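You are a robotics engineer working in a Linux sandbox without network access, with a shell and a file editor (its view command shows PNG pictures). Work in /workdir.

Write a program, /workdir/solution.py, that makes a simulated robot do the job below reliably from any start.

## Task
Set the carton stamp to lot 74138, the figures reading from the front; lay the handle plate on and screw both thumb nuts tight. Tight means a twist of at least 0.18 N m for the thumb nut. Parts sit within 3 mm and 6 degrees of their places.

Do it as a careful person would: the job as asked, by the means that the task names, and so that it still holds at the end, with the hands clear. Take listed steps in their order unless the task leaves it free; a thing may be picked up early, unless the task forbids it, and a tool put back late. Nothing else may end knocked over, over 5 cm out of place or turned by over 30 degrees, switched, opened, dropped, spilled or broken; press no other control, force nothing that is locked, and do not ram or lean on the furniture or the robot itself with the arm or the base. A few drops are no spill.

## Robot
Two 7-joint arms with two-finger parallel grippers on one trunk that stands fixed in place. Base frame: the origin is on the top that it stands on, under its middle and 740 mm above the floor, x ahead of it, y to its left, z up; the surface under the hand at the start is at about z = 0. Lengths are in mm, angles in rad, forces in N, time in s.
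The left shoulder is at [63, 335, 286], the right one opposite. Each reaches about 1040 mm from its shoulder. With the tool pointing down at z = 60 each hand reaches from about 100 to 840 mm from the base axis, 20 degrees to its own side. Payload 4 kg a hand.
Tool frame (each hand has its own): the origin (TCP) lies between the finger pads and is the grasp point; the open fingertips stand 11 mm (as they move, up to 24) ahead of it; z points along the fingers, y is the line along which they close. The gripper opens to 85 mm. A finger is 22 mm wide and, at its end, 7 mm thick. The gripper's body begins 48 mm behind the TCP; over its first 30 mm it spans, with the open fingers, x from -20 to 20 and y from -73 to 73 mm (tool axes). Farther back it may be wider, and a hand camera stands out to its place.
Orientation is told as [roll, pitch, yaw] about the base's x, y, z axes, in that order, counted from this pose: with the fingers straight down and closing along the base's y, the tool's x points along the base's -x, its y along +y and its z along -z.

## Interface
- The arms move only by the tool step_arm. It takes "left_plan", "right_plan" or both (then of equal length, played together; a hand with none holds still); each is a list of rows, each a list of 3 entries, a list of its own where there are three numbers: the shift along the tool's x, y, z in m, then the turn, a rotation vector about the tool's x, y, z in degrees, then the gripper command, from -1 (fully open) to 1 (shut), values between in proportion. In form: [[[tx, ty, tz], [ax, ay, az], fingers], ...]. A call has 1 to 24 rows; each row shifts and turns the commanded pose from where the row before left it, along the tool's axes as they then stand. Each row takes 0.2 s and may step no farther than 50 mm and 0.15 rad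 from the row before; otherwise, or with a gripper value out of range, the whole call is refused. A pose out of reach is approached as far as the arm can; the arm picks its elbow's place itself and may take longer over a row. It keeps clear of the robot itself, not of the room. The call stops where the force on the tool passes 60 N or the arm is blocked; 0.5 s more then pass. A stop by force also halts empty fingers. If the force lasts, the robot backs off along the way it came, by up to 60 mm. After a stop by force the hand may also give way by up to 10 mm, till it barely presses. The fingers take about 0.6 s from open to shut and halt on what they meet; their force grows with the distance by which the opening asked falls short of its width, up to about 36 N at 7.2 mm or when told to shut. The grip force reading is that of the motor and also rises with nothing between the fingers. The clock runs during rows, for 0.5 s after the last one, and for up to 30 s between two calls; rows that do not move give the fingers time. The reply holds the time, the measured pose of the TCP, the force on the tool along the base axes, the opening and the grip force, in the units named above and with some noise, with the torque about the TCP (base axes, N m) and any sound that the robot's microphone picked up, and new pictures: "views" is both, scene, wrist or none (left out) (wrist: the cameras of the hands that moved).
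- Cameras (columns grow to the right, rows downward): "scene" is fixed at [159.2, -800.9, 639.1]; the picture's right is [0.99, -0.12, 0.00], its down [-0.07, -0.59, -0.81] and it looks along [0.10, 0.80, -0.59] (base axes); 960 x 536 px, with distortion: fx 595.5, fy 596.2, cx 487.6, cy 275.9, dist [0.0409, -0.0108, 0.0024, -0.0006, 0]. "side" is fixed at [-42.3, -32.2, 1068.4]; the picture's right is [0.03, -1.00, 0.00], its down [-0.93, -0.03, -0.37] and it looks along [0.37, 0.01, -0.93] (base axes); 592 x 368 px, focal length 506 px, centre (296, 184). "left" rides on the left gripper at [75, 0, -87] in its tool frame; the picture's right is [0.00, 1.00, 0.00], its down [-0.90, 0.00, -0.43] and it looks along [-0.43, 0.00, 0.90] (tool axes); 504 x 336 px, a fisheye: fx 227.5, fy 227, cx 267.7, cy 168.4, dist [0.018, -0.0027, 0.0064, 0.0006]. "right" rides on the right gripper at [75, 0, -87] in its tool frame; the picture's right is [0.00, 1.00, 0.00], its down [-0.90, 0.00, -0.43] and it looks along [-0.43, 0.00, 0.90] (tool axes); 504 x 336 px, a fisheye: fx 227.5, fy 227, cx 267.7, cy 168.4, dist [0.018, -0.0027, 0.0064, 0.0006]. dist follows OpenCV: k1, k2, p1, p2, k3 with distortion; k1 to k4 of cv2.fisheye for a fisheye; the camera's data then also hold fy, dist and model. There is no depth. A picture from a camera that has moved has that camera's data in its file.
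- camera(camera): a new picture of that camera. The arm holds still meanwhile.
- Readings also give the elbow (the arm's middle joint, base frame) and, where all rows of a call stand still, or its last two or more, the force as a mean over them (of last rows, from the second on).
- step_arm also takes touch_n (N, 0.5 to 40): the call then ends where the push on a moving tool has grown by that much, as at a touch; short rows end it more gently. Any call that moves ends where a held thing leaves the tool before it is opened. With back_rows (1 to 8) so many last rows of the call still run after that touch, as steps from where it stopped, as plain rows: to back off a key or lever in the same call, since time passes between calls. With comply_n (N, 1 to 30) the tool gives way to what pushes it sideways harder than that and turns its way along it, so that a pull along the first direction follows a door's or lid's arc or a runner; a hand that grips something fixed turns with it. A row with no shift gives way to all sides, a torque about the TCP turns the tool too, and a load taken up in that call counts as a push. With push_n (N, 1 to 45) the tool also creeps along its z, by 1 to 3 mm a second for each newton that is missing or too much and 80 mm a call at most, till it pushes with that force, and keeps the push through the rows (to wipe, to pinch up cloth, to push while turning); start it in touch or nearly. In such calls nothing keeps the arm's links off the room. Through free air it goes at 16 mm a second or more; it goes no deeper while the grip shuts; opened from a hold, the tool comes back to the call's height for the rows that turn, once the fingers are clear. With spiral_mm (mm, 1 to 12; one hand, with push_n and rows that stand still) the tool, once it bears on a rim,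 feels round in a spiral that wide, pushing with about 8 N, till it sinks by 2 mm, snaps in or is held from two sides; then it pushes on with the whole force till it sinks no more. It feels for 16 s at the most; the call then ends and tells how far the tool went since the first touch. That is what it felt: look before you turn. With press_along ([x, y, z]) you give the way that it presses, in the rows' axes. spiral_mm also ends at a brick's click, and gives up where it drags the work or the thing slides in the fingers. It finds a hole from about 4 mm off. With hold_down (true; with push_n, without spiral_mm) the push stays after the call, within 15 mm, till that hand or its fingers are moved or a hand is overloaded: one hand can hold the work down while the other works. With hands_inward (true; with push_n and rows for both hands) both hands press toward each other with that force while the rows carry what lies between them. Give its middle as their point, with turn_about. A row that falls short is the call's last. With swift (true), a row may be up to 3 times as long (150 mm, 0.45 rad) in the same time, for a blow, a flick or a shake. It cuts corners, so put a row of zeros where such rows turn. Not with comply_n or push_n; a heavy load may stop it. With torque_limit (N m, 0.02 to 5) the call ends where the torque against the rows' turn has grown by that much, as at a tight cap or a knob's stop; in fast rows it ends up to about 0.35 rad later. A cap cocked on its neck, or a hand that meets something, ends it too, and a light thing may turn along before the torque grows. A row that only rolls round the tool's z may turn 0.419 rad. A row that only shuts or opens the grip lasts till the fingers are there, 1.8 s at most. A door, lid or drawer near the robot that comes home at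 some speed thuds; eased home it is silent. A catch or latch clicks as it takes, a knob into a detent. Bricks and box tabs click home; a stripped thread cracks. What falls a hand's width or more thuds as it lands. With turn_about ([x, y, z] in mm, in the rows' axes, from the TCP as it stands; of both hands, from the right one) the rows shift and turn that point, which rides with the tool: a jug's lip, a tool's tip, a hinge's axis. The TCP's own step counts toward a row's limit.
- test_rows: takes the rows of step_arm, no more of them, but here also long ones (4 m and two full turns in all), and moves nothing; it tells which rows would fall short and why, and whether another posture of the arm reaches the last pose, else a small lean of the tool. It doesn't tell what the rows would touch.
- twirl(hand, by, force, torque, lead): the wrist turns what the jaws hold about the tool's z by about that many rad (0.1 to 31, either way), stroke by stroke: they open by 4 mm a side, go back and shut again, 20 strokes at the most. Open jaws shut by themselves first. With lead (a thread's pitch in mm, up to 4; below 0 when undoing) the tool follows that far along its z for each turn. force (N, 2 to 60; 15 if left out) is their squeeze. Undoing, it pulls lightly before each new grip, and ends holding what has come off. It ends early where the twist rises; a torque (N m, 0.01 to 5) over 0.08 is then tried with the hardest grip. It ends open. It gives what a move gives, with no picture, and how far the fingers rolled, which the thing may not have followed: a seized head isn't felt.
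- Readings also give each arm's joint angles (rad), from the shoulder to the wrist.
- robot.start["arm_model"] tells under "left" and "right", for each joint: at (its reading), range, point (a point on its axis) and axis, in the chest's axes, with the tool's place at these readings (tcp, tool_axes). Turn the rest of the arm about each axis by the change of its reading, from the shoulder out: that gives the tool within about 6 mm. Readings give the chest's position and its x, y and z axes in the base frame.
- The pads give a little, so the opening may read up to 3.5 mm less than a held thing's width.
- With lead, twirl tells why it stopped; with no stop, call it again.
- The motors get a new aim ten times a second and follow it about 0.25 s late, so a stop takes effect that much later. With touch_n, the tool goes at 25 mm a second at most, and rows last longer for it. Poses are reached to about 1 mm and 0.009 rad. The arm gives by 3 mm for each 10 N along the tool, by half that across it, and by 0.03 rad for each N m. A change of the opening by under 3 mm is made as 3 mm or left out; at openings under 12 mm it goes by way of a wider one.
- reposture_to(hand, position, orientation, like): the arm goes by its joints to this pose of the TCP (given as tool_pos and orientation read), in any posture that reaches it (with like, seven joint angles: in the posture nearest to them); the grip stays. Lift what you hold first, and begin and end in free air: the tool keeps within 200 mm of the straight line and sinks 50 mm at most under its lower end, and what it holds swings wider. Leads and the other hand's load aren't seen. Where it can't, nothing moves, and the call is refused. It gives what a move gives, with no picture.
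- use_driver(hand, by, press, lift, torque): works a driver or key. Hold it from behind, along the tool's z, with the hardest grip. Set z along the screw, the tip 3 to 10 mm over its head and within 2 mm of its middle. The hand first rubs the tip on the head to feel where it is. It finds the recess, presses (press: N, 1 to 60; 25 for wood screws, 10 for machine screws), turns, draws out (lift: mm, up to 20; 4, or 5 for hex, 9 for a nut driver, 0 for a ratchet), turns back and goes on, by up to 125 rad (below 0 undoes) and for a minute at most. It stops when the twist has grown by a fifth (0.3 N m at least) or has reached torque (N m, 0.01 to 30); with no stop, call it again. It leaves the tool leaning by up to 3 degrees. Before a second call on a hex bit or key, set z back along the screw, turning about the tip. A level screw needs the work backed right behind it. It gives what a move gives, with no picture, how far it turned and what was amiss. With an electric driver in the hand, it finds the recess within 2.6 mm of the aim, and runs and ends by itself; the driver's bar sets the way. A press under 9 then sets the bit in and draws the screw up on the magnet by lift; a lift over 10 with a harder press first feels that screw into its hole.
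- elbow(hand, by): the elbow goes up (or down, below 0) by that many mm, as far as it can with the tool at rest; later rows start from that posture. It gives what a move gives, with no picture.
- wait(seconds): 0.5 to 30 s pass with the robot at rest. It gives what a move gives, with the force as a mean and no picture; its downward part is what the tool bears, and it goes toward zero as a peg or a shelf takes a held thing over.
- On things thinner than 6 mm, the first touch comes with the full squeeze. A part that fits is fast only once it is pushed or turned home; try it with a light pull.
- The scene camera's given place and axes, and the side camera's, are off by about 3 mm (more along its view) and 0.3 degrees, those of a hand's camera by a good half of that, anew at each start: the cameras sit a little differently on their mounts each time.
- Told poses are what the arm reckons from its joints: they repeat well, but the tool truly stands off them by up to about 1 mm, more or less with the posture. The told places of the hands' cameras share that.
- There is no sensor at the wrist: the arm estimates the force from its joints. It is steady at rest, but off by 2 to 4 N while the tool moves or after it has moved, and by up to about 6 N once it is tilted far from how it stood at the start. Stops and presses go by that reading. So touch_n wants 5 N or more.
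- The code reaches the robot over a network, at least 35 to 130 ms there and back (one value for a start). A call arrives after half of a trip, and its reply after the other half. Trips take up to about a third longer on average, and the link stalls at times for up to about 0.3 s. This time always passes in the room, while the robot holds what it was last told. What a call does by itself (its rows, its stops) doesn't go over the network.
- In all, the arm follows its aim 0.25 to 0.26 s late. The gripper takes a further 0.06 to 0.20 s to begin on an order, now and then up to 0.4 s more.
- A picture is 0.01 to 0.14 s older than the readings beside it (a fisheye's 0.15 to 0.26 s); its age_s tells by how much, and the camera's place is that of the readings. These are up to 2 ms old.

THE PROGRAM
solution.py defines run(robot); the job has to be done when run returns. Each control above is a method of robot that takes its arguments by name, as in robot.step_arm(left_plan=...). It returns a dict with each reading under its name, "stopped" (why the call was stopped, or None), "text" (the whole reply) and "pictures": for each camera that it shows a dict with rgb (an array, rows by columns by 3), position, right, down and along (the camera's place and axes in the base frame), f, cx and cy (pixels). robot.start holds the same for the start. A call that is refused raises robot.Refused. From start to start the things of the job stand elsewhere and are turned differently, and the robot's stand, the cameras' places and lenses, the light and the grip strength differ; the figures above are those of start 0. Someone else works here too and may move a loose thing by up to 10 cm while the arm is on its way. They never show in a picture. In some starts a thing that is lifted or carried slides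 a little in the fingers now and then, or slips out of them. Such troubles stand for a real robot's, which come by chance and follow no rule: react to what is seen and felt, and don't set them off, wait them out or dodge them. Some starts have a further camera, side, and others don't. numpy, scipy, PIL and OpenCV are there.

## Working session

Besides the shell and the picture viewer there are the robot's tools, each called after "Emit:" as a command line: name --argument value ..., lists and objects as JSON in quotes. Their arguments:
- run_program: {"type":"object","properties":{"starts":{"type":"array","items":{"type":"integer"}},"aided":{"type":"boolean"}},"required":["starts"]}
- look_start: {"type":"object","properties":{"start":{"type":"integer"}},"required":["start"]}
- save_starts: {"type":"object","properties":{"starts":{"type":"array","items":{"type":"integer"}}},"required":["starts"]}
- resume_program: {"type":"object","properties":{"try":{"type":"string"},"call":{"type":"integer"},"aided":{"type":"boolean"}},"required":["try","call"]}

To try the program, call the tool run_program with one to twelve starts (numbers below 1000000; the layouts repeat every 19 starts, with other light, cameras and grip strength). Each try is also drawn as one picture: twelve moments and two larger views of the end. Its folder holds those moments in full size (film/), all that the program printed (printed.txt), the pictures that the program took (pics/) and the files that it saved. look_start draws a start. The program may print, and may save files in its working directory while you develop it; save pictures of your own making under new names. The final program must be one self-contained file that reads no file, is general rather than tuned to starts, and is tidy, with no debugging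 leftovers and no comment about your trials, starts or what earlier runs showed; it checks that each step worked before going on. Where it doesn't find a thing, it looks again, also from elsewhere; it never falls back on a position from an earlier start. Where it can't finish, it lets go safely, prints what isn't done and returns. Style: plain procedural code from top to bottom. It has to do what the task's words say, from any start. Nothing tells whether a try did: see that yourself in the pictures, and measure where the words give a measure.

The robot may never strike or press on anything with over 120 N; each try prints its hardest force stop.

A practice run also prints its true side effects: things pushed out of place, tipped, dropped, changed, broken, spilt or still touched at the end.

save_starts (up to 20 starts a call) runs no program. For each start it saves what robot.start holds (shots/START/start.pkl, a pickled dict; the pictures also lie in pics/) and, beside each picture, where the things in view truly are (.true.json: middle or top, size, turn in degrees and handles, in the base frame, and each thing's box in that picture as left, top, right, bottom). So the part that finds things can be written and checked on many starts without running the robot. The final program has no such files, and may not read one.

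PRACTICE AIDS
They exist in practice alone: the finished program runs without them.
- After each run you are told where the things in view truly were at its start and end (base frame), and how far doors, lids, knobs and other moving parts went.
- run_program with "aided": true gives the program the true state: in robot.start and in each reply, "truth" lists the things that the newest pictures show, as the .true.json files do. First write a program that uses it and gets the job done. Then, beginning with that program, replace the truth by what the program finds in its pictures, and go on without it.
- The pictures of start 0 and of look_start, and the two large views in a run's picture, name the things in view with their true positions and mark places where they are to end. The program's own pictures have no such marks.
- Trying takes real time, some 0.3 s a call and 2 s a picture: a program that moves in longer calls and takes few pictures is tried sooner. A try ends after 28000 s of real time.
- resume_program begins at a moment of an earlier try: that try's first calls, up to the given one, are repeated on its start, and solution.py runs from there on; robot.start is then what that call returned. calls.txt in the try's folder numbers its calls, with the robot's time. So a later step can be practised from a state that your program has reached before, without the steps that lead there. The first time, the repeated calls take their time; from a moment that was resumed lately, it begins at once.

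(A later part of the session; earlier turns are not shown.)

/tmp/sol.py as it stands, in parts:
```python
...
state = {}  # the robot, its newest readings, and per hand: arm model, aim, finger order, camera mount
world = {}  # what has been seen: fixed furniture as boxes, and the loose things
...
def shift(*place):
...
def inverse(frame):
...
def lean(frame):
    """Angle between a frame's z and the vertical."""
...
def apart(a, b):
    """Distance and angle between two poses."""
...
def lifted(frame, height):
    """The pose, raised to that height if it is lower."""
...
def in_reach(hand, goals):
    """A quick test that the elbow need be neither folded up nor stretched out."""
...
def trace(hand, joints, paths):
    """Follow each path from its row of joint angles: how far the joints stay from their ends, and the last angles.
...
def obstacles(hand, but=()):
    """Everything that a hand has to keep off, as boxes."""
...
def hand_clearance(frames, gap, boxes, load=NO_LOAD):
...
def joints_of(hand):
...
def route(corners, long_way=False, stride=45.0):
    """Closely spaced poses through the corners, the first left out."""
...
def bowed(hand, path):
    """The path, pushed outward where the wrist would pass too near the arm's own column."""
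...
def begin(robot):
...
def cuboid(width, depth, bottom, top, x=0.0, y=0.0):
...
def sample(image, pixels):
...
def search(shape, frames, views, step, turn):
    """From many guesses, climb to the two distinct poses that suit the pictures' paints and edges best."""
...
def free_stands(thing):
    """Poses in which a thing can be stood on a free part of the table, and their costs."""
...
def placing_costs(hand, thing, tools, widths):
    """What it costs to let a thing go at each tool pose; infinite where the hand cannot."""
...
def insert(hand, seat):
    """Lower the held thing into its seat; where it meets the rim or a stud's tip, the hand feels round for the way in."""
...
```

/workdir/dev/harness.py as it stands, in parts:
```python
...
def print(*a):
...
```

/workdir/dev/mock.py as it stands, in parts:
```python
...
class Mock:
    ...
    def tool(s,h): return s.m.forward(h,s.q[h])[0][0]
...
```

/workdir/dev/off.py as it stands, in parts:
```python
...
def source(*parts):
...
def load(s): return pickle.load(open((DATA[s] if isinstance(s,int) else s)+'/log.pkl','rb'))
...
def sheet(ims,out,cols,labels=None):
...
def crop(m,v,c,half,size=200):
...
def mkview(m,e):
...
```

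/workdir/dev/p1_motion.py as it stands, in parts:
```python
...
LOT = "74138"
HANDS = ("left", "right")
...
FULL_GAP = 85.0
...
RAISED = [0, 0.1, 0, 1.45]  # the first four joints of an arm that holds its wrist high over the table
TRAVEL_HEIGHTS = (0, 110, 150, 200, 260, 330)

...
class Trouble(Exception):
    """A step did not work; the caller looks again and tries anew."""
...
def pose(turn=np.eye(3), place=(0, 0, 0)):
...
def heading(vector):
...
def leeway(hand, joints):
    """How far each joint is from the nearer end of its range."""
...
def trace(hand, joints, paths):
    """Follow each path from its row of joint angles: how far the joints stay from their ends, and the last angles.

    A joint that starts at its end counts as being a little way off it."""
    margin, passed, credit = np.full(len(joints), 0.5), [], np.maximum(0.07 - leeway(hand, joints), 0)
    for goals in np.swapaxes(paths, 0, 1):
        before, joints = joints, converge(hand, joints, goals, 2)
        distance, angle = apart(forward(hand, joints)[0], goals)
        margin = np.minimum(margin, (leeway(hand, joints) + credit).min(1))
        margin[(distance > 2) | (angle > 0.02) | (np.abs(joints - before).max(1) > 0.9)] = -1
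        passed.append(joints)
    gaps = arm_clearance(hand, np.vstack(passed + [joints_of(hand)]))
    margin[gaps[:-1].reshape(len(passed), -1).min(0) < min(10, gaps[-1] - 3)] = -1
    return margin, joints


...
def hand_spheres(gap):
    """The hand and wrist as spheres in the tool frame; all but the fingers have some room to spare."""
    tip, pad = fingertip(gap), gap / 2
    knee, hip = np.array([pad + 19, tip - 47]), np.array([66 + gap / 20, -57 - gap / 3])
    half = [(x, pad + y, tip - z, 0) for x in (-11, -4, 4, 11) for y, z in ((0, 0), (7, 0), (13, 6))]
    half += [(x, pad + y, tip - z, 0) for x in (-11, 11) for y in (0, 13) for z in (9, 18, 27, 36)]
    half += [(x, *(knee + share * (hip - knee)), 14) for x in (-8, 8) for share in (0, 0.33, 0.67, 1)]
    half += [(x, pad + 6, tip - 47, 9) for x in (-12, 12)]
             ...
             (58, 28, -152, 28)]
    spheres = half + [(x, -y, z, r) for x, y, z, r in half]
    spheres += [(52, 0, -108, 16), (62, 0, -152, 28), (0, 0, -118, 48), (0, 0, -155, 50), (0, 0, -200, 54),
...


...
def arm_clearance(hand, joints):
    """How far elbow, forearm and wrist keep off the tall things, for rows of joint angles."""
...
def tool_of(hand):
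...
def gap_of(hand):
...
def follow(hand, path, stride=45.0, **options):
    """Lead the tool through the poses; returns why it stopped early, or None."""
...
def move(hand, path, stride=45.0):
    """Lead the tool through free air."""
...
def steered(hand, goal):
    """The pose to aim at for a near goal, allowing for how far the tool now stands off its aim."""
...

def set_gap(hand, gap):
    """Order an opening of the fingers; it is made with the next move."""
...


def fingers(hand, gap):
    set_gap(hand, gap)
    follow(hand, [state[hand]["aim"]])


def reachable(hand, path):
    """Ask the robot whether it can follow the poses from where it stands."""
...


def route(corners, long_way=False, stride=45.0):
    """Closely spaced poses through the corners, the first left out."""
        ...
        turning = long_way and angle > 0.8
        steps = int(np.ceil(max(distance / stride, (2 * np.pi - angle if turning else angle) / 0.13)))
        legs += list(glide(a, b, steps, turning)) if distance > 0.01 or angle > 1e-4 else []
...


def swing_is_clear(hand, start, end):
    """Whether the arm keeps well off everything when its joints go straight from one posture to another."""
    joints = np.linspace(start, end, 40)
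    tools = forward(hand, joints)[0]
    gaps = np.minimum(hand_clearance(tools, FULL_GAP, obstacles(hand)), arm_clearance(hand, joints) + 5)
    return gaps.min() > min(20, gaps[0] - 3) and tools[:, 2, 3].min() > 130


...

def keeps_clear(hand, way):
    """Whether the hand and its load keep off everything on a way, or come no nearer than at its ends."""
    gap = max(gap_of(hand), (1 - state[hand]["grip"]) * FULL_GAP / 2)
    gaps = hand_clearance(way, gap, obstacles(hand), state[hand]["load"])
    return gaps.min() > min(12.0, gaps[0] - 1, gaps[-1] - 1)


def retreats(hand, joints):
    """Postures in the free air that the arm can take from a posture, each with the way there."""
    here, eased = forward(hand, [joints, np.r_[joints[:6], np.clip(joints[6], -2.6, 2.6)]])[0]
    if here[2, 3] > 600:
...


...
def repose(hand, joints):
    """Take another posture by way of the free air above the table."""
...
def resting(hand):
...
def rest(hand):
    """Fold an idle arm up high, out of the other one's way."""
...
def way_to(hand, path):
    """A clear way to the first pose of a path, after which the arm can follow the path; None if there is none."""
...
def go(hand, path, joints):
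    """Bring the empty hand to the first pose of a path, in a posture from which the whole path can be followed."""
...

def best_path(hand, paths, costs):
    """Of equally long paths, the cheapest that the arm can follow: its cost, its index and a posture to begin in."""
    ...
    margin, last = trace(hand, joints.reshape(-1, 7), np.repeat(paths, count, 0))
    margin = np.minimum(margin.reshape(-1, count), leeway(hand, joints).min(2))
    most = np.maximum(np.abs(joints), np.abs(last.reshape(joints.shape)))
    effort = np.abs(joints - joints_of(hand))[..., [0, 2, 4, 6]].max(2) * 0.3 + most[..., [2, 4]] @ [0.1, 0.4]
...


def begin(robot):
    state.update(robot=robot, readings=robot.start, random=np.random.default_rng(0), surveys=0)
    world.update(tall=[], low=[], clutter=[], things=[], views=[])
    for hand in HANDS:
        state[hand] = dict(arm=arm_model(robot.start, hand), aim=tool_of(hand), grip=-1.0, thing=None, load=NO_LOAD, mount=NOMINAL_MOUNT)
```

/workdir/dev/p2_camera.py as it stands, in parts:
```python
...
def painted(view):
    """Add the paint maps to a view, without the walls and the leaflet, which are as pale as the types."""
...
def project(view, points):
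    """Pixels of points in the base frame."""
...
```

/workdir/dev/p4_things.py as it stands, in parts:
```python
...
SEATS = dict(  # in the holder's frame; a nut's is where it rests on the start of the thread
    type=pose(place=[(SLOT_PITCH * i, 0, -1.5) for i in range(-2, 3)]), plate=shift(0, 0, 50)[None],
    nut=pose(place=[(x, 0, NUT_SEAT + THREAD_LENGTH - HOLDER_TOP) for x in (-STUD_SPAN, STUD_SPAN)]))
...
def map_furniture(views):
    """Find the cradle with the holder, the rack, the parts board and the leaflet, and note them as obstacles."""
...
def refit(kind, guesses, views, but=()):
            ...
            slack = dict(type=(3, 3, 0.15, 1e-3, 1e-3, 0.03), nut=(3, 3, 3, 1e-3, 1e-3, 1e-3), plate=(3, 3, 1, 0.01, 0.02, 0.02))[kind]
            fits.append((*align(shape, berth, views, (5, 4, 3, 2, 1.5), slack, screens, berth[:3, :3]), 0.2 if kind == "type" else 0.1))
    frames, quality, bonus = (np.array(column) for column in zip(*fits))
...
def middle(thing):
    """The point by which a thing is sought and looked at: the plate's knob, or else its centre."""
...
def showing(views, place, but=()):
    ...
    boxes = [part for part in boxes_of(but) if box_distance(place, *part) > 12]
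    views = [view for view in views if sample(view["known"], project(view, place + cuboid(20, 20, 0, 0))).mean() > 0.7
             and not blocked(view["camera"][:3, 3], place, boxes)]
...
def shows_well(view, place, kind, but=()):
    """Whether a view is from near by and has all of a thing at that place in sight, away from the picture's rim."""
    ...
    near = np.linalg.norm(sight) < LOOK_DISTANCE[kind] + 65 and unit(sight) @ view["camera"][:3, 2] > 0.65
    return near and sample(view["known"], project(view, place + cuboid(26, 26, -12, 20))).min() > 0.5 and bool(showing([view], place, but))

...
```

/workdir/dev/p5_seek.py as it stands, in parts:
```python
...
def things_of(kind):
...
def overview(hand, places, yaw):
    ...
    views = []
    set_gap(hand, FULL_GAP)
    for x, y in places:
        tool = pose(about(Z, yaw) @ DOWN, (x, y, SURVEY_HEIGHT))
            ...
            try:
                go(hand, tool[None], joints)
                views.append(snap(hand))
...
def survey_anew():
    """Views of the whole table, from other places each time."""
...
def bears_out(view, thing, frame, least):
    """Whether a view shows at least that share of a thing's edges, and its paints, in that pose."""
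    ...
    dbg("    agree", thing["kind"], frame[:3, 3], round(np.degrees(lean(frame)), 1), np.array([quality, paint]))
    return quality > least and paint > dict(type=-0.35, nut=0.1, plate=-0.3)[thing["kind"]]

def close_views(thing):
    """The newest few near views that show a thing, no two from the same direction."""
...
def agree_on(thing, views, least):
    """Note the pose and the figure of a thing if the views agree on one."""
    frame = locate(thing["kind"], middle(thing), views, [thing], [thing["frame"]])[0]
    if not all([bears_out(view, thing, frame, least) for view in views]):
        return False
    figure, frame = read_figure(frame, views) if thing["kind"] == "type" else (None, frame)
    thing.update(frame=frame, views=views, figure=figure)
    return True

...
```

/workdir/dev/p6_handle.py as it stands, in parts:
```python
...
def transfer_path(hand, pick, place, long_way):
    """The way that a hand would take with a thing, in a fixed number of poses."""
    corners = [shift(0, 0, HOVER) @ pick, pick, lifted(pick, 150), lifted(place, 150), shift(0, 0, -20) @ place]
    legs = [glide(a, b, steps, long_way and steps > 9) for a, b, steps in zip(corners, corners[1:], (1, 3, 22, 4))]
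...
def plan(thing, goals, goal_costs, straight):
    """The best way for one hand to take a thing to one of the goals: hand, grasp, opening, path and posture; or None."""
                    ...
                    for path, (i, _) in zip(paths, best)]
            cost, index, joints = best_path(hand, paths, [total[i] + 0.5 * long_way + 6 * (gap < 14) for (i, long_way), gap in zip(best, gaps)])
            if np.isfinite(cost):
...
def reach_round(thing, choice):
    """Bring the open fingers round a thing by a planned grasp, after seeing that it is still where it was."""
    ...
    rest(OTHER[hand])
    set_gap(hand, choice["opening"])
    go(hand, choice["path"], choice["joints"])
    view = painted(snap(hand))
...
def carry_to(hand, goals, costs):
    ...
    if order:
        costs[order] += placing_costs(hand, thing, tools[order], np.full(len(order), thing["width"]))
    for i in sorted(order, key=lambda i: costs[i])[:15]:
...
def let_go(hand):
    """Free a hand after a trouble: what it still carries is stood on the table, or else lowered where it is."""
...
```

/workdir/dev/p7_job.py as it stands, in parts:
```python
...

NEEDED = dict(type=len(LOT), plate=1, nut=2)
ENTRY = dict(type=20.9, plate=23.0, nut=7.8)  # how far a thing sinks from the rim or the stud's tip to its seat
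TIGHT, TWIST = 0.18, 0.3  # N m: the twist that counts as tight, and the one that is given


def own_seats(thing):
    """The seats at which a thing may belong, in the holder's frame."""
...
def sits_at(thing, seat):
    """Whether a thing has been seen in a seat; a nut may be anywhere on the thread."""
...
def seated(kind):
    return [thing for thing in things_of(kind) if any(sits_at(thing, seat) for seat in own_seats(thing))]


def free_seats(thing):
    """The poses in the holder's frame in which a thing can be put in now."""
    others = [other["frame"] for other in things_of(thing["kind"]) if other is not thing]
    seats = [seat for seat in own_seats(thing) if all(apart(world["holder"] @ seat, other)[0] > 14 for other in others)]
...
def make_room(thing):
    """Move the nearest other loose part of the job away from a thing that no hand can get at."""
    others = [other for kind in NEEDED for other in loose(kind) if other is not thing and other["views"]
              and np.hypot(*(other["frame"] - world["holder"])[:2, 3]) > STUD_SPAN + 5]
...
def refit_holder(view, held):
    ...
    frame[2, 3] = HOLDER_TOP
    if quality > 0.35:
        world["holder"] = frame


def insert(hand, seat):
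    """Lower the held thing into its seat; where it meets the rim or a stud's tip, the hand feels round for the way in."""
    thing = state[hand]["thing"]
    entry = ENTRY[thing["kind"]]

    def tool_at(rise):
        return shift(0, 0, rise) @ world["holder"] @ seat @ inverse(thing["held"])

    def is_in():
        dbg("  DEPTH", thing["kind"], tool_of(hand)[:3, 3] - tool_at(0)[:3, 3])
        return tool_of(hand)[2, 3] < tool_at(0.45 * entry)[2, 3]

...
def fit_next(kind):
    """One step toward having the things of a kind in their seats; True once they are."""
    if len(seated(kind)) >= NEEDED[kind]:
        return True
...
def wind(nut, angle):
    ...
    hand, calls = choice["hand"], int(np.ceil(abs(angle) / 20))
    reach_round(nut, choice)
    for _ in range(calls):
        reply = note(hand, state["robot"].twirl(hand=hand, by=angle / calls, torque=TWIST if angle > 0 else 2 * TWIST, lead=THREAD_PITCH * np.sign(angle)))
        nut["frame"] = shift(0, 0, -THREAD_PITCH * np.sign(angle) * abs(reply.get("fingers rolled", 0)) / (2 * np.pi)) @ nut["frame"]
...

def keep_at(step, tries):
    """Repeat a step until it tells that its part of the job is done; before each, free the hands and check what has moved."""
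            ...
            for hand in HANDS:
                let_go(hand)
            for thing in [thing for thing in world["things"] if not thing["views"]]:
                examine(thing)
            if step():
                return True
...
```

```bash
cd /workdir && python - <<'EOF'
import sys; sys.path.insert(0,'dev')
from off import *
m=source(); L=load('runs/012_start5'); ims=[];lab=[]
for i,e in enumerate(L['log']):
    if 120<e['call']<192:
        v=e['view']; T={t['name']:t for t in e['truth'] if 'yaw' in t}
        print(i,e['call'],e['tag'],v['tool'][:3,3],*[(k[7:12],T[k]['centre'],T[k]['yaw'],T[k].get('size')) for k in ('figure four type','figure seven type') if k in T],T.get('type holder',{}).get('centre'))
        if e['call']>135: ims.append(255*(crop(m,v,(298,-49,45),45,300)[0]/255.)**.7); lab.append(e['call'])
sheet(ims[:8],'v1.png',4,lab)
EOF
```

```text
25 125 look_at [297.1 -20.9  89. ] ('four ', [360.0, 106.0, 20.0], 6.0, [20.0, 26.0, 39.0]) ('seven', [298.0, -27.0, 27.0], -90.0, [20.0, 26.0, 39.0]) [298.0, -69.0, 41.0]
26 129 look_at [ 306.5 -101.5   88.2] ('four ', [360.0, 106.0, 20.0], 6.0, [20.0, 26.0, 39.0]) ('seven', [298.0, -27.0, 27.0], -90.0, [20.0, 26.0, 39.0]) [298.0, -69.0, 41.0]
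27 133 reach_round [359.5 105.5 100.9] ('four ', [360.0, 106.0, 20.0], 6.0, [20.0, 26.0, 39.0]) ('seven', [298.0, -27.0, 27.0], -90.0, [20.0, 26.0, 39.0]) [298.0, -69.0, 41.0]
28 139 look_in_hand [358.8 105.6 100.7] ('four ', [360.0, 105.0, 69.0], 6.0, [20.0, 26.0, 39.0]) ('seven', [298.0, -27.0, 27.0], -90.0, [20.0, 26.0, 39.0]) [298.0, -69.0, 41.0]
29 143 look_in_hand [298.4 -47.6 106. ] ('four ', [298.0, -49.0, 75.0], -90.0, [20.0, 26.0, 39.0]) ('seven', [298.0, -27.0, 27.0], -90.0, [20.0, 26.0, 39.0]) [298.0, -69.0, 41.0]
30 146 look_in_hand [297.8 -47.   90.5] ('four ', [298.0, -48.0, 59.0], -90.0, [20.0, 26.0, 39.0]) ('seven', [298.0, -27.0, 27.0], -90.0, [20.0, 26.0, 39.0]) [298.0, -69.0, 41.0]
31 154 look_in_hand [297.8 -48.1  90. ] ('four ', [297.0, -49.0, 59.0], -88.0, [20.0, 26.0, 39.0]) ('seven', [297.0, -29.0, 27.0], -90.0, [20.0, 26.0, 39.0]) [297.0, -70.0, 41.0]
32 157 look_in_hand [297.5 -48.1  90.7] ('four ', [297.0, -50.0, 59.0], -90.0, [20.0, 26.0, 39.0]) ('seven', [297.0, -29.0, 27.0], -90.0, [20.0, 26.0, 39.0]) [297.0, -70.0, 41.0]
33 165 look_in_hand [297.7 -49.5  89.2] ('four ', [297.0, -50.0, 58.0], -90.0, [20.0, 26.0, 39.0]) ('seven', [297.0, -29.0, 27.0], -89.0, [20.0, 26.0, 39.0]) [297.0, -71.0, 41.0]
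34 168 look_in_hand [297.9 -48.4  90.7] ('four ', [298.0, -50.0, 59.0], -90.0, [20.0, 26.0, 39.0]) ('seven', [297.0, -29.0, 27.0], -89.0, [20.0, 26.0, 39.0]) [297.0, -71.0, 41.0]
35 177 look_in_hand [297.8 -47.5 129.4] ('four ', [298.0, -49.0, 98.0], -90.0, [20.0, 26.0, 39.0]) ('seven', [297.0, -27.0, 27.0], -90.0, [20.0, 26.0, 39.0]) [297.0, -69.0, 41.0]
36 181 look_in_hand [199.4 -19.3  74.8] ('four ', [199.0, -21.0, 44.0], -90.0, [20.0, 26.0, 39.0]) ('seven', [297.0, -27.0, 27.0], -90.0, [20.0, 26.0, 39.0]) [297.0, -69.0, 41.0]
37 190 look_at [200.2 -26.   81.9] ('four ', [200.0, -20.0, 20.0], -90.0, [20.0, 26.0, 39.0]) ('seven', [297.0, -27.0, 27.0], -90.0, [20.0, 26.0, 39.0]) [297.0, -69.0, 41.0]
```

View /workdir/v1.png

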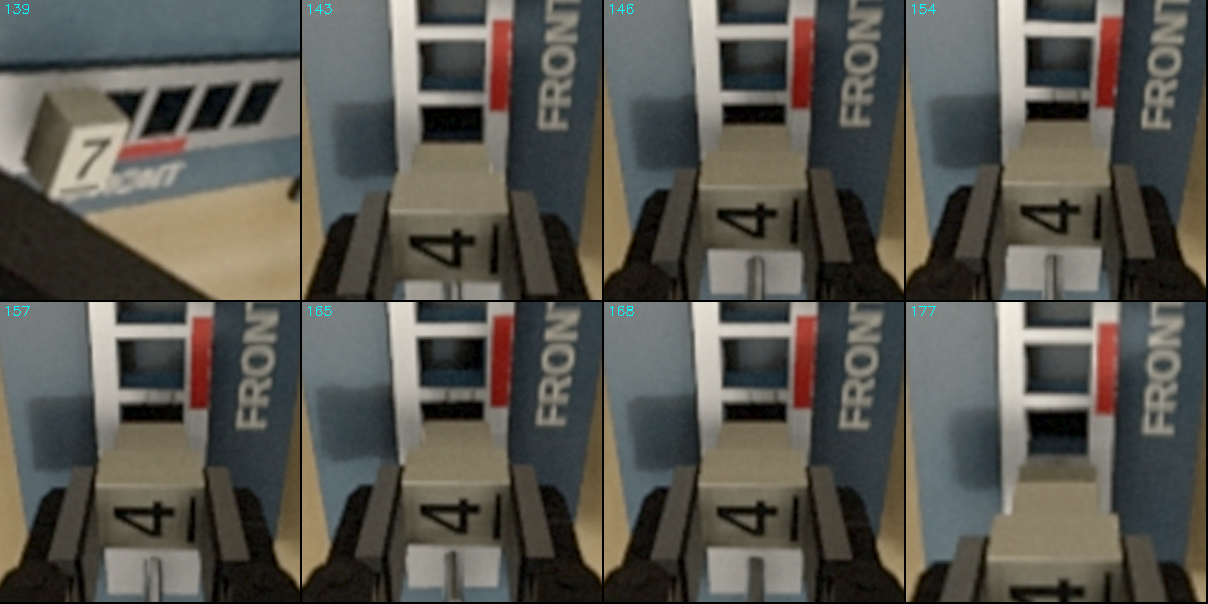

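```bash
cd /workdir && cat > dev/thaw.py <<'EOF'
import sys; sys.path.insert(0,'/workdir/dev')
from off import *
import copy, itertools
def thaw(m,run,why,nth=0):
    D=load('/workdir/runs/'+run); S=copy.deepcopy([s for s in D['states'] if why in s['why']][nth])
    class R: start=D['start']
    m.begin(R); m.world.update(S['world']); m.state.update(S['hands']); m.state['readings']=S['readings']; m.reachable=lambda *a:True; m.dbg=lambda *a:print('  ',*a)
    return D,S
EOF
cat > /tmp/t15.py <<'EOF'
import sys; sys.path.insert(0,'dev')
from thaw import *
m=source()
for run in ('012_start6','012_start3'):
    D,S=thaw(m,run,'cannot bring'); hand='right'; t=m.state[hand]['thing']; here=m.state[hand]['aim']
    print(run,m.joints_of(hand),here[:3,3],np.degrees(np.pi-m.lean(here)),'held',t['held'][:3,3],np.degrees(m.lean(t['frame'])))
    goals,costs=m.free_stands(t); tools=goals@m.inverse(t['held']); costs=costs+0.5*(np.pi-m.lean(tools))+0.2*m.apart(tools,here)[1]
    order=[i for i in np.argsort(costs) if tools[i,2,2]<-0.3 and m.in_reach(hand,tools[i])]
    costs[order]+=m.placing_costs(hand,t,tools[order],np.full(len(order),t['width']))
    print(len(goals),len(order),np.isfinite(costs[order]).sum())
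    for i in sorted(order,key=lambda i:costs[i])[:15:3]:
        path=np.array([m.shift(0,0,25)@tools[i],tools[i]]); out=[]
        for lw,h in itertools.product((False,),(0,110,150,200,260)):
            up,over=m.lifted(here,h),m.lifted(path[0],h)
            across=m.bowed(hand,np.concatenate([[up],m.route([up,over],lw)]))
            way=np.concatenate([[here],m.route([here,up]),across[1:],m.route([over,path[0]])]); whole=np.concatenate([way,m.route(path)])
            g=m.hand_clearance(way,30,m.obstacles(hand),m.state[hand]['load'])
            out.append(f"{g[0]:.0f}/{g.min():.0f}/{g[-1]:.0f} {m.trace(hand,m.joints_of(hand)[None],whole[None])[0][0]:.2f}")
        print(round(costs[i],1),goals[i,:3,3],np.degrees(m.lean(goals[i])).round(),np.degrees(m.apart(here,tools[i])[1]).round(),out)
EOF
python /tmp/t15.py; sed -n 384,396p runs/012_start3/debug.txt | grep -v "wait r" | cut -c1-150
```

```text
012_start6 [ 1.66  0.98  0.8   1.66  0.12  0.23 -1.17] [456.39 192.09  93.12] 44.6799895669427 held [-5.09 -0.03 37.09] 172.6622960355309
960 113 0
inf [ 220.   -120.     12.85] 90.0 98.0 ['30/-12/-12 0.50', '30/-12/-12 0.50', '30/-12/-12 0.48', '30/-12/-12 0.34', '30/-12/-12 0.18']
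inf [ 220.   -120.     12.85] 90.0 105.0 ['30/-9/2 0.50', '30/2/2 0.41', '30/2/2 0.34', '30/2/2 0.23', '30/2/2 0.09']
inf [ 220.   -120.     12.85] 90.0 133.0 ['30/-11/-11 0.50', '30/-11/-11 0.50', '30/-11/-11 0.50', '30/-11/-11 0.46', '30/-11/-11 0.34']
inf [220.   -60.    12.85] 90.0 98.0 ['30/-21/-21 0.46', '30/-21/-21 0.36', '30/-21/-21 0.28', '30/-21/-21 0.16', '30/-21/-21 0.01']
inf [220.   -60.    12.85] 90.0 116.0 ['30/-12/2 0.19', '30/2/2 0.18', '30/2/2 0.17', '30/2/2 0.17', '30/2/2 0.17']
012_start3 [ 0.94  0.38  0.21  2.45  0.24  0.59 -0.69] [ 225.28 -253.44   84.76] 19.072286193037446 held [ 1.2  -0.   25.18] 40.47173299581249
576 230 0
inf [200.  -40.    7.5] 0.0 41.0 ['30/-17/-17 0.07', '30/-17/-17 0.07', '30/-17/-17 0.07', '30/-17/-17 0.07', '30/-17/-17 0.07']
inf [200.  -40.    7.5] 0.0 66.0 ['30/-17/12 0.07', '30/12/12 0.07', '30/12/12 0.07', '30/12/12 0.07', '30/12/12 0.07']
inf [200.   20.    7.5] 0.0 47.0 ['30/-15/-13 0.07', '30/-13/-13 0.07', '30/-13/-13 0.07', '30/-13/-13 0.07', '30/-13/-13 0.03']
inf [200.   20.    7.5] 0.0 66.0 ['30/-14/13 0.07', '30/13/13 0.07', '30/13/13 0.07', '30/13/13 0.07', '30/13/13 -0.02']
inf [200.   20.    7.5] 0.0 91.0 ['30/-26/-26 -1.00', '30/-26/-26 -1.00', '30/-26/-26 -1.00', '30/-26/-26 -1.00', '30/-26/-26 -1.00']
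staging nut right 5.1 0.6 1 47.8 27.8 [200.  -40.    7.5] 0.0 [19.53 45.  ]
   [378] t=534.0 step_arm r  p=[226.2, -252.5, 85.7] o=[0.323, -0.11, -2.918] gap=48.3 g=0.1 F=[-1.0, 0.5, 2.3]
    agree nut [ 225.89 -261.2    11.21] 40.9 [0.45 0.75]
   [381] t=536.3 step_arm r  p=[226.0, -253.0, 74.4] o=[0.311, -0.122, -2.91] gap=48.3 g=0.0 F=[1.0, -0.7, 2.3]
   [382] t=538.5 step_arm r {'touch_n': 10} p=[225.5, -253.6, 35.3] o=[0.316, -0.129, -2.909] gap=48.3 g=0.0 F=[-0.2, -1.6, 1.9]
   [383] t=540.2 step_arm r  p=[225.6, -253.5, 35.5] o=[0.309, -0.133, -2.909] gap=28.1 g=23.1 F=[0.3, -1.3, 1.7]
   [384] t=541.5 step_arm r  p=[226.0, -253.4, 85.4] o=[0.309, -0.133, -2.909] gap=28.1 g=24.0 F=[-0.3, 0.2, 0.2]
  in hand nut [-0.54 -0.   -0.02] [-0.02  0.06  0.  ] 0.52 0.52 [ 225.73 -261.21   61.16]
>> the right hand cannot bring the nut where it is wanted
   [388] t=545.7 step_arm r  p=[225.4, -253.1, 131.1] o=[0.309, -0.131, -2.909] gap=27.5 g=24.0 F=[0.3, 0.1, 1.0]
```

```bash
cd /workdir && sed -n 462,494p runs/012_start4/debug.txt | grep -v "wait r" | sed 's/o=\[[^]]*\]//; s/g=.*//' | cut -c1-150; python - <<'EOF'
import pickle,numpy as np,re,glob
L=pickle.load(open('runs/012_start4/log.pkl','rb'))['log']
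for i,e in enumerate(L):
    if 440<e['call']<495: print(i,e['call'],e['tag'],[t['centre'] for t in e['truth'] if t['name']=='thumb nut'])
Q={}
for f in glob.glob('runs/01[12]_*/debug.txt'):
    if 'start18' in f: continue
    for l in open(f):
        if 'in hand' in l: k=l.split()[2]
        if l.startswith('  holder'): Q.setdefault(k,[]).append(float(l.split()[-1]))
for k in Q: print(k,len(Q[k]),np.percentile(Q[k],[0,5,25,50,100]))
EOF
```

```text
staging nut left 4.5 0.5 1 47.8 27.8 [380.  280.    7.5] 0.0 [15. 15.]
   [455] t=575.5 reposture_to r  p=[474.9, -133.2, 500.5]  gap=85.2 
   [456] t=577.9 reposture_to r  p=[444.2, -328.7, 858.8]  gap=85.2 
   [457] t=580.8 reposture_to l  p=[537.8, -34.5, 541.3]  gap=85.2 
   [458] t=583.0 reposture_to l  p=[224.0, -255.4, 200.4]  gap=85.2 
   [460] t=584.7 step_arm l  p=[184.9, -373.4, 87.0]  gap=48.5 
    agree nut [ 181.14 -377.58   15.51] 0.0 [0.21 1.12]
>> the nut is no longer where it was
   [463] t=588.5 step_arm l  p=[223.0, -255.3, 199.2]  gap=48.5 
   [464] t=590.6 reposture_to l  p=[535.8, -35.4, 542.1]  gap=48.5 
   [465] t=592.7 reposture_to l  p=[443.5, 328.3, 858.5]  gap=48.5 
   [466] t=595.3 reposture_to r  p=[479.6, -426.7, 436.6]  gap=85.2 
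   [467] t=597.9 reposture_to r  p=[197.1, -392.8, 169.8]  gap=85.2 
   [469] t=599.1 step_arm r  p=[196.9, -392.8, 74.1]  gap=85.2 
    agree nut [ 181.13 -378.57   17.31] 0.9 [0.73 1.07]
    agree nut [ 181.13 -378.57   17.31] 0.9 [0.47 1.14]
direct nut None left 2.3 47.8
   [472] t=603.1 step_arm r  p=[196.3, -392.4, 169.8]  gap=85.2 
   [473] t=605.8 reposture_to r  p=[478.9, -426.6, 437.4]  gap=85.2 
   [474] t=608.5 reposture_to r  p=[443.8, -328.6, 858.8]  gap=85.2 
   [475] t=611.8 reposture_to l  p=[539.2, -35.3, 538.4]  gap=48.5 
   [476] t=614.4 reposture_to l  p=[218.4, -252.5, 170.6]  gap=48.5 
   [478] t=615.7 step_arm l  p=[219.4, -252.4, 86.2]  gap=48.5 
    agree nut [ 218.9  -253.32   15.54] 0.0 [0.22 1.19]
>> the nut is no longer where it was
   [482] t=619.4 step_arm l  p=[189.0, -322.0, 78.0]  gap=85.2 
    agree nut [ 217.5  -254.36   15.5 ] 0.0 [0.75 1.2 ]
    agree nut [ 217.5  -254.36   15.5 ] 0.0 [0.36 1.23]
staging nut left 3.2 0.9 1 47.8 27.8 [380.  260.    7.5] 0.0 [15.8 15. ]
88 441 look_in_hand [[219.0, -253.0, 16.0], [181.0, -378.0, 16.0]]
89 450 look_at [[219.0, -253.0, 16.0], [181.0, -378.0, 16.0]]
90 454 look_at [[219.0, -253.0, 16.0], [181.0, -378.0, 16.0]]
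91 462 reach_round [[219.0, -253.0, 16.0], [181.0, -378.0, 16.0]]
92 471 look_at [[219.0, -253.0, 16.0], [181.0, -378.0, 16.0]]
93 480 reach_round [[219.0, -253.0, 16.0], [181.0, -378.0, 16.0]]
94 484 look_at [[219.0, -253.0, 16.0], [181.0, -378.0, 16.0]]
95 488 reach_round [[219.0, -253.0, 16.0], [181.0, -378.0, 16.0]]
96 494 look_in_hand [[219.0, -253.0, 16.0], [182.0, -377.0, 65.0]]
type 114 [0.6    0.723  0.7725 0.82   0.9   ]
plate 22 [0.47   0.5005 0.5225 0.54   0.64  ]
nut 44 [0.06   0.0815 0.4575 0.525  0.83  ]
```

```bash
cd /workdir && sed -n 1,223p dev/p3_shapes.py | grep -v "^$" | sed -n 60,200p
```

```text
    ways, eyes = ways[shown], np.broadcast_to(eye, ways.shape)[shown].astype(np.float32)
    hidden = np.zeros(len(ways), bool)
    for part in shape["planes"]:
        speed = part[:, :3] @ ways.T + 1e-9
        crossing = -(part[:, :3] @ eyes.T + part[:, 3:] + 0.2) / speed
        enter, leave = np.where(speed < 0, crossing, -np.inf).max(0), np.where(speed > 0, crossing, np.inf).min(0)
        hidden |= (enter < leave) & (enter < 1) & (leave > 0)
    shown[shown] = ~hidden
    return shown
def sample(image, pixels):
    flat = pixels.reshape(len(pixels), -1, 2).astype(np.float32)
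    return cv2.remap(image, flat, None, cv2.INTER_LINEAR).reshape(pixels.shape[:-1] + image.shape[2:])
def seen_edges(shape, frame, view, screens):
    """The pieces of edge that a view shows of the shape in that pose."""
    eye = view["camera"][:3, 3]
    edges = shape["edges"][shows(shape, shape["edges"], spot(inverse(frame), eye))]
    points = carry(frame, edges[:, :3])
    return edges[~blocked(eye, points, screens) & (sample(view["open"], project(view, points)) > 0.99)] if len(edges) else edges
def edge_offsets(shape, frame, view, reach, screens=()):
    """For each visible piece of edge: its point, its normal in the picture, how far off the picture's edge lies, and its strength."""
    edges = seen_edges(shape, frame, view, screens)
    if not len(edges):
        return edges, edges[:, :3], edges[:, :2], edges[:, 0], edges[:, 0]
    points = carry(frame, edges[:, :3])
    pixels = project(view, points)
    along = project(view, points + edges[:, 3:6] @ frame[:3, :3].T * 0.1) - pixels
    length = np.linalg.norm(along, axis=1) * 10 * edges[:, 12]
    along = unit(along)
    across = along[:, ::-1] * [-1, 1]
    steps = np.arange(-reach - 1, reach + 1.1, 0.5)
    grid = pixels[:, None, None] + steps[:, None, None] * across[:, None, None] + np.array([[-1], [0], [1]]) * along[:, None, None]
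    printed = edges[:, 2, None, None] > shape.get("print_above", np.inf)
    profile = np.where(printed, sample(view["unprinted"], grid).mean(2), sample(view["smooth"], grid).mean(2))
    slopes = np.linalg.norm(profile[:, 2:] - profile[:, :-2], axis=2)
    peaks = (slopes[:, 1:-1] >= slopes[:, 2:]) & (slopes[:, 1:-1] >= slopes[:, :-2])
    contrast = slopes[:, 1:-1] / (profile[:, 2:-2].mean(2) + 25)
    strength = peaks * contrast ** 2 / (contrast ** 2 + 0.08 ** 2)
    best = (strength * np.exp(-(steps[2:-2] / reach) ** 2 / 1.5)).argmax(1)
    before, peak, after = (slopes[np.arange(len(best)), best + i] for i in range(3))
    offsets = steps[2:-2][best] + np.clip(0.25 * (after - before) / (2 * peak - before - after + 1e-6), -0.25, 0.25)
    return edges, points, across, offsets, strength[np.arange(len(best)), best] * np.minimum(length, 6)
def motion_rates(view, points, across, frame):
    """How fast the points cross their edges in the picture as the frame shifts along and turns about its own axes."""
    pixels = project(view, points)
    rates = np.column_stack([((project(view, points + 0.01 * axis) - pixels) * across).sum(1) * 100 for axis in frame[:3, :3].T])
    return np.hstack([rates, np.cross(carry(inverse(frame), points), rates)])
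def align(shape, frame, views, reaches=(4, 3, 2, 2, 1.5, 1.5), slack=(30, 30, 30, 1, 1, 1), screens=(), axes=np.eye(3)):
    """Fit a shape's edges to the pictures; slack tells how far it may be off along and about the given axes.
    Returns the pose and the share of the edges' length that is found in the pictures."""
    first, basis = frame, np.kron(np.eye(2), axes.T @ frame[:3, :3])
    stiffness = basis.T / np.square(slack) @ basis
    for reach in reaches:
        away = inverse(first) @ frame
        matrix, pull = stiffness, -stiffness @ np.r_[away[:3, 3], rotvec(away[:3, :3])]
        found = total = 0
        for view in views:
            edges, points, across, offsets, strength = edge_offsets(shape, frame, view, reach, screens)
            weights = 0.1 * strength / (1 + (3 * offsets / reach) ** 2)
            rates = motion_rates(view, points, across, frame)
            matrix, pull = matrix + rates.T * weights @ rates, pull + rates.T @ (weights * offsets)
            found += (strength * np.exp(-offsets ** 2)).sum()
            scale = view["focal"][0] / np.linalg.norm(np.vstack([frame[:3, 3], points]) - view["camera"][:3, 3], axis=1)
            total += max(np.minimum(edges[:, 12] * scale[1:], 6).sum(), 90 * scale[0])
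        step = np.linalg.solve(matrix, pull)
        frame = frame @ pose(rot(step[3:]), step[:3])
    return frame, found / total
def calibrate(hand, views):
    """Find how the camera really sits on its hand from where it sees the open finger pads."""
    outline, edges = np.array([(9.6, 50.1, 1), (9.6, 50.1, 8.8), (9.6, 42.1, 8.8), (-9.6, 42.1, 8.8), (-9.6, 42.1, -21)]), []
    for line in (outline, outline * [1, -1, 1]):
        for a, b in zip(line, line[1:]):
            edges += along_edge(a, b, (-Z, -Z), 1.5)
    pads = dict(edges=np.array(edges), planes=[])
    own = [dict(view, camera=NOMINAL_MOUNT, open=np.ones_like(view["open"])) for view in views]
    fits = [align(pads, shift(*guess), own, (5, 4, 3, 2, 1.5, 1.5), (5, 5, 5, 1e-4, 1e-4, 1e-4))
            for guess in itertools.product((-3, 0, 3), repeat=3)]
    state[hand]["mount"] = inverse(max(fits, key=lambda fit: fit[1])[0]) @ NOMINAL_MOUNT
    for view in views:
        view["camera"] = view["tool"] @ state[hand]["mount"]
def paint_score(shape, frames, views):
    """For many poses of a shape, how well the pictures show its paints where its faces would be."""
    patches, channel = shape["patches"], np.array([PAINTS.index(paint) for paint in shape["paints"]])
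    points = carry(frames, patches[:, :3]).astype(np.float32)
    normals = (patches[:, 3:6] @ np.swapaxes(frames[:, :3, :3], 1, 2)).astype(np.float32)
    doubt = 0.25 + 0.75 * normals[..., 2].clip(0)  # upright faces take on the table's colour
    total = 0
    for view in views:
        facing = np.einsum("hpi,hpi->hp", unit(view["camera"][:3, 3].astype(np.float32) - points), normals).clip(0)
        height, width = view["open"].shape
        column, row = np.moveaxis(project(view, points).round().astype(int).clip(0, (width - 1, height - 1)), 2, 0)
        match = view["paints"][row, column, channel]
        total = total + (facing * np.where(match < 0, 1.4 * doubt * match, match)) @ patches[:, 6]
    return total / len(views) / (patches[:, 6].sum() / 4)
def lowest(shape, frames):
    return (frames[..., 2, :3] @ np.vstack(shape["corners"]).T).min(-1) + frames[..., 2, 3]
def outline_score(shape, frames, views):
    """For many poses of a shape, the share of its visible edges at which the pictures change in colour."""
    edges, total = shape["edges"][::len(shape["edges"]) // 90 + 1], 0
    points, onward = carry(frames, edges[:, :3]), carry(frames, edges[:, :3] + 0.1 * edges[:, 3:6])
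    for view in views:
        shown = shows(shape, edges, spot(inverse(frames), view["camera"][:3, 3])[:, None]) * edges[:, 12]
        pixels = project(view, points)
        across = unit(project(view, onward) - pixels)[..., ::-1] * [-1.5, 1.5]
        one, two = sample(view["smooth"], pixels + across), sample(view["smooth"], pixels - across)
        contrast = np.linalg.norm(one - two, axis=2) / ((one + two).mean(2) / 2 + 25)
        shown *= sample(view["open"], pixels)
        total = total + (shown * contrast ** 2 / (contrast ** 2 + 0.25 ** 2)).sum(1) / np.maximum(shown.sum(1), 30)
    return total / len(views)
def search(shape, frames, views, step, turn):
    """From many guesses, climb to the two distinct poses that suit the pictures' paints and edges best."""
    random = np.random.default_rng(0)
    frames = frames[np.argsort(-paint_score(shape, frames, views))[:200]]
    scores = paint_score(shape, frames, views) + 2 * outline_score(shape, frames, views)
    for keep, scale in ((50, 1), (36, 1), (26, 0.8), (18, 0.6), (14, 0.5), (10, 0.4), (8, 0.3), (8, 0.2)):
        best = np.argsort(-scores)[:keep]
        frames, scores = frames[best], scores[best]
        trials = np.repeat(frames, 8, 0)
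        trials[:, :3, 3] += random.normal(size=(len(trials), 3)) * step * scale
        trials[:, :3, :3] = rot(random.normal(size=(len(trials), 3)) * turn * scale) @ trials[:, :3, :3]
        trials[:, 2, 3] -= np.minimum(lowest(shape, trials) + 1, 0)
        tried = (paint_score(shape, trials, views) + 2 * outline_score(shape, trials, views)).reshape(-1, 8)
        better = np.flatnonzero(tried.max(1) > scores)
        frames[better], scores[better] = trials[8 * better + tried[better].argmax(1)], tried[better].max(1)
    frames = frames[np.argsort(-scores)]
    distinct = (apart(frames, frames[0])[0] > step) | (frames[:, :3, 2] @ frames[0, :3, 2] < 0.97)
    return [frames[0], *frames[distinct][:1]]
```

```bash
cd /workdir && cat > /tmp/t16.py <<'EOF'
import glob,re,numpy as np,sys,pickle
R={}
for f in sorted(glob.glob(sys.argv[1]+'/debug.txt')):
    if '012_start18' in f: continue
    calls={e['call'] for e in pickle.load(open(f.replace('debug.txt','log.pkl'),'rb'))['log'] if e['tag']=='reach_round'}
    L=open(f).read().split('\n')
    for i,l in enumerate(L):
        mm=re.match(r'\s+\[(\d+)\] t=\S+ wait',l)
        if mm and int(mm[1])+1 in calls and 'agree' in L[i+1]:
            k=L[i+1].split()[1]; q,p=map(float,re.search(r'\[([^\[\]]*)\]$',L[i+1])[1].split())
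            R.setdefault(k,[]).append((q,p,'longer' in L[i+2],f[5:-10],i))
for k,v in R.items():
    print(k,len(v),'q',np.percentile([x[0] for x in v],[5,25,50]).round(2),'p',np.percentile([x[1] for x in v],[5,25,50]).round(2))
    print('  ',*[x for x in sorted(v) if x[0]<0.33 or x[2] or x[1]<0])
EOF
python /tmp/t16.py "runs/01[12]_*"
```

```text
type 97 q [0.37 0.43 0.48] p [0.19 0.31 0.35]
   (0.26, 0.63, False, '011_start17', 267) (0.3, 0.28, False, '011_start1', 354) (0.39, -0.15, False, '011_start1', 206) (0.46, -0.01, False, '012_start6', 314) (0.63, -0.03, False, '012_start6', 227)
plate 19 q [0.52 0.55 0.58] p [-0.08  0.06  0.51]
   (0.59, -0.21, False, '011_start2', 401) (0.59, -0.03, False, '011_start13', 354) (0.6, -0.07, False, '011_start1', 500)
nut 80 q [0.45 0.54 0.58] p [0.17 0.27 1.  ]
   (0.21, 1.12, True, '012_start4', 467) (0.22, 1.19, True, '012_start4', 486) (0.58, 0.38, True, '012_start4', 569)
```

```bash
cd /workdir && python - <<'EOF'
def sub(p,*pairs):
    s=open(p).read()
    for a,b in pairs:
        assert a in s,(p,a)
        s=s.replace(a,b)
    open(p,'w').write(s)
def between(p,a,b,new):
    s=open(p).read(); i=s.index(a); j=s.index(b,i); open(p,'w').write(s[:i]+new+s[j:])
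p='dev/p1_motion.py'
between(p,'def keeps_clear(','def retreats(','''def keeps_clear(hand, way):
    """Whether the hand and its load keep well off everything on a way; only over its two ends may they be as near as there."""
    way = np.concatenate([way[:1], route(way, stride=10, turn=0.06)])
    gaps = hand_clearance(way, gap_of(hand), obstacles(hand), state[hand]["load"])
    gone = np.r_[0, np.cumsum(np.linalg.norm(np.diff(way[:, :2, 3], axis=0), axis=1) + 60 * apart(way[:-1], way[1:])[1])]
    least = np.minimum(gaps[0] + 0.12 * gone, max(gaps[-1], 2) + 0.12 * (gone[-1] - gone))
    return bool((gaps > np.minimum(least - 1.5, 18)).all())


''')
between(p,'def set_gap(','def reachable(','''def fingers(hand, gap):
    state[hand]["grip"] = float(np.clip(1 - 2 * gap / FULL_GAP, -1, 1))
    follow(hand, [state[hand]["aim"]])


''')
between(p,'def go(','def best_path(','''def go(hand, path, joints, gap):
    """Bring the empty hand to the first pose of a path, in a posture from which the whole path can be followed.

    The fingers travel at the narrower of their present opening and the one wanted there."""
    if gap < gap_of(hand) - 3:
        fingers(hand, gap)
    way = None if resting(hand) else way_to(hand, path)
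    if way is None:
        repose(hand, joints)
        way = way_to(hand, path)
    if way is None:
        raise Trouble(f"the {hand} arm cannot follow its path")
    move(hand, way)
    if gap > gap_of(hand) + 1:
        fingers(hand, gap)


''')
sub(p,("def route(corners, long_way=False, stride=45.0):","def route(corners, long_way=False, stride=45.0, turn=0.13):"),
 ("(2 * np.pi - angle if turning else angle) / 0.13","(2 * np.pi - angle if turning else angle) / turn"),
 ("    return gaps.min() > min(20, gaps[0] - 3) and tools[:, 2, 3].min() > 130","    return (gaps > np.minimum(gaps[0] - 3 + np.arange(len(gaps)), 20)).all() and tools[:, 2, 3].min() > 130"),
 ("    joints = np.linspace(start, end, 40)\n","    joints = np.linspace(start, end, 60)\n"),
 ("margin, passed, credit = np.full(len(joints), 0.5), [], np","margin, passed, credit = np.full(len(joints), 0.5), [joints], np"),
 ('''    gaps = arm_clearance(hand, np.vstack(passed + [joints_of(hand)]))
    margin[gaps[:-1].reshape(len(passed), -1).min(0) < min(10, gaps[-1] - 3)] = -1
''','''    gaps = arm_clearance(hand, np.vstack(passed)).reshape(len(passed), -1)
    margin[(gaps < np.minimum(gaps[0] - 5 + np.arange(len(passed))[:, None], 10)).any(0)] = -1
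'''),
 ('''    margin = np.minimum(margin.reshape(-1, count), leeway(hand, joints).min(2))
''','''    margin[arm_clearance(hand, joints.reshape(-1, 7)) < 15] = -1
    margin = np.minimum(margin.reshape(-1, count), leeway(hand, joints).min(2))
'''),
 ("TRAVEL_HEIGHTS = (0, 110, 150, 200, 260, 330)","TRAVEL_HEIGHTS = (0, 110, 135, 160, 200, 260, 330)"))
sub('dev/p2_camera.py',('''            set_gap(hand, FULL_GAP)
            go(hand, tool[None], joints)''','''            go(hand, tool[None], joints, FULL_GAP)'''))
sub('dev/p5_seek.py',('''    set_gap(hand, FULL_GAP)
    for x, y''','''    for x, y'''),("go(hand, tool[None], joints)","go(hand, tool[None], joints, FULL_GAP)"),
 ("return quality > least and paint >","return quality + 0.1 * max(paint, 0) > least and paint >"),
 ('''    if not all([bears_out(view, thing, frame, least) for view in views]):
        return False
''','''    if not all([bears_out(view, thing, frame, least) for view in views]):
        return False
    if any(apart(other["frame"], frame)[0] < 11 for other in things_of(thing["kind"]) if other is not thing and other["views"]):
        return False
'''))
sub('dev/p4_things.py',('''    return near and sample(view["known"], project(view, place + cuboid(26, 26, -12, 20))).min() > 0.5 and''','''    return near and sample(view["open"], project(view, place + cuboid(26, 26, -12, 20))).min() > 0.5 and'''),
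 ('''project(view, place + cuboid(20, 20, 0, 0))).mean() > 0.7''','''project(view, place + cuboid(16, 16, 0, 0))).mean() > 0.45'''),
 ('''0.2 if kind == "type" else 0.1))''','''dict(type=0.2, nut=0.3, plate=0.1)[kind]))'''))
sub('dev/p6_handle.py',('''    set_gap(hand, choice["opening"])
    go(hand, choice["path"], choice["joints"])''','''    go(hand, choice["path"], choice["joints"], choice["opening"])'''),
 ("placing_costs(hand, thing, tools[order], np.full","placing_costs(hand, thing, shift(0, 0, 3) @ tools[order], np.full"),
 ("lifted(pick, 150), lifted(place, 150)","lifted(pick, 160), lifted(place, 160)"),("6 * (gap < 14)","6 * (gap < 18)"))
p='dev/p7_job.py'
sub(p,('''ENTRY = dict(type=20.9, plate=23.0, nut=7.8)  # how far a thing sinks from the rim or the stud's tip to its seat
''','''ENTRY = dict(type=20.9, plate=23.0, nut=7.8)  # how far a thing sinks from the rim or the stud's tip to its seat
GUIDED = dict(type=14.0, plate=10.0, nut=3.5)  # from this height over its seat it slides home by itself
'''),("tool_at(0.45 * entry)[2, 3]",'tool_at(GUIDED[thing["kind"]])[2, 3]'),
 ('''    return [thing for thing in things_of(kind) if any(sits_at(thing, seat) for seat in own_seats(thing))]
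''','''    return [thing for thing in things_of(kind) if any(sits_at(thing, seat) for seat in own_seats(thing))]


def all_seated(kind):
    return all(any(sits_at(thing, seat) for thing in seated(kind)) for seat in SEATS[kind])
'''),("    if len(seated(kind)) >= NEEDED[kind]:","    if all_seated(kind):"),
 ("NEEDED = dict(type=len(LOT), plate=1, nut=2)\n",""),("for kind in NEEDED for other","for kind in SEATS for other"),
 ('''    if quality > 0.35:
        world["holder"] = frame
''','''    if quality > 0.35:
        world["holder"] = frame
    elif held["kind"] != "nut":  # with a nut over a stud, the camera may face away from the holder
        world["moved"] = True
        raise Trouble("the holder is no longer where it was")


def map_anew():
    """Find the furniture again; the things that were in the holder are taken to have gone with it, and are examined."""
    before, inside = world["holder"], [thing for kind in SEATS for thing in seated(kind)]
    map_furniture(survey_anew())
    world.update(moved=False, views=[])
    for thing in inside:
        thing["frame"] = world["holder"] @ inverse(before) @ thing["frame"]
'''.replace("are taken to have gone with it, and are examined","are taken to have gone with it")),
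 ('''                let_go(hand)
            for thing in''','''                let_go(hand)
            if world["moved"]:
                map_anew()
            for thing in'''),
 ('''    reach_round(nut, choice)
    for _ in range(calls):
''','''    over = (reach_round(nut, choice) - nut["frame"])[:3, 3]
    for call in range(calls):
        if call:
            move(hand, [steered(hand, pose(tool_of(hand)[:3, :3], nut["frame"][:3, 3] + over))])
'''),
 ('''    for hand in HANDS:
        keep_at(lambda: rest(hand) or True, 1) if "holder" in world else None
''','''    keep_at(clear_hands, 3)
'''),
 ('''def keep_at(''','''def clear_hands():
    for hand in HANDS:
        rest(hand)
    return True


def keep_at('''))
sub('dev/p1_motion.py',("things=[], views=[])","things=[], views=[], moved=False)"))
EOF
grep -n "set_gap" dev/p*.py; ./build.sh; cat > /tmp/t17.py <<'EOF'
import sys; sys.path.insert(0,'dev')
from thaw import *
m=source(); D,S=thaw(m,'012_start6','step',0)
t=dict(kind='type',frame=m.shift(463,148,15),score=1,views=[],figure=None,tries=0); m.world['things'].append(t)
V=[m.painted(mkview(m,e)) for e in D['log'][13:25]]
print([m.shows_well(v,m.middle(t),'type',[t]) for v in V])
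for n in (6,7,8,12):
    m.world['views']=V[:n]; vs=m.close_views(t); t['frame']=m.shift(463,148,15); print(len(vs),m.agree_on(t,vs,0.3),t['frame'][:3,3],np.degrees(m.heading(t['frame'][:3,2])))
m.state['readings']=S['readings']
st,c=m.free_stands(t)
for sel in (m.lean(st)<.1,m.lean(st)>.1):
    ch=m.plan(t,st[sel],c[sel],False); print(ch and {k:ch[k] for k in ('cost','hand','width','opening')})
EOF
python /tmp/t17.py
```

```text
[np.False_, True, np.False_, np.False_, True, True, True, True, np.False_, np.False_, True, True]
       agree type [460.67 150.1   10.67] 90.3 [0.54 0.66]
       agree type [460.67 150.1   10.67] 90.3 [0.58 0.64]
   figure 0 [0. 0. 0.]
2 True [460.67 150.1   10.67] 76.55707362538804
       agree type [460.63 150.58   9.71] 90.0 [0.57 0.53]
       agree type [460.63 150.58   9.71] 90.0 [0.54 0.68]
       agree type [460.63 150.58   9.71] 90.0 [0.47 0.62]
   figure 4 [0.75 0.47 0.14]
3 True [460.63 150.58   9.71] 76.93117072302401
       agree type [460.58 150.48   9.7 ] 90.0 [0.61 0.52]
       agree type [460.58 150.48   9.7 ] 90.0 [0.57 0.53]
       agree type [460.58 150.48   9.7 ] 90.0 [0.53 0.68]
   figure 4 [0.73 0.46 0.14]
3 True [460.58 150.48   9.7 ] 76.51495541472646
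       agree type [460.56 150.62   9.71] 90.0 [0.57 0.55]
       agree type [460.56 150.62   9.71] 90.0 [0.57 0.65]
       agree type [460.56 150.62   9.71] 90.0 [0.6  0.55]
   figure 4 [0.65 0.41 0.1 ]
3 True [460.56 150.62   9.71] 76.5981831094926
None
{'cost': np.float64(7.662321407986397), 'hand': 'right', 'width': np.float64(38.8), 'opening': np.float64(46.8)}
```

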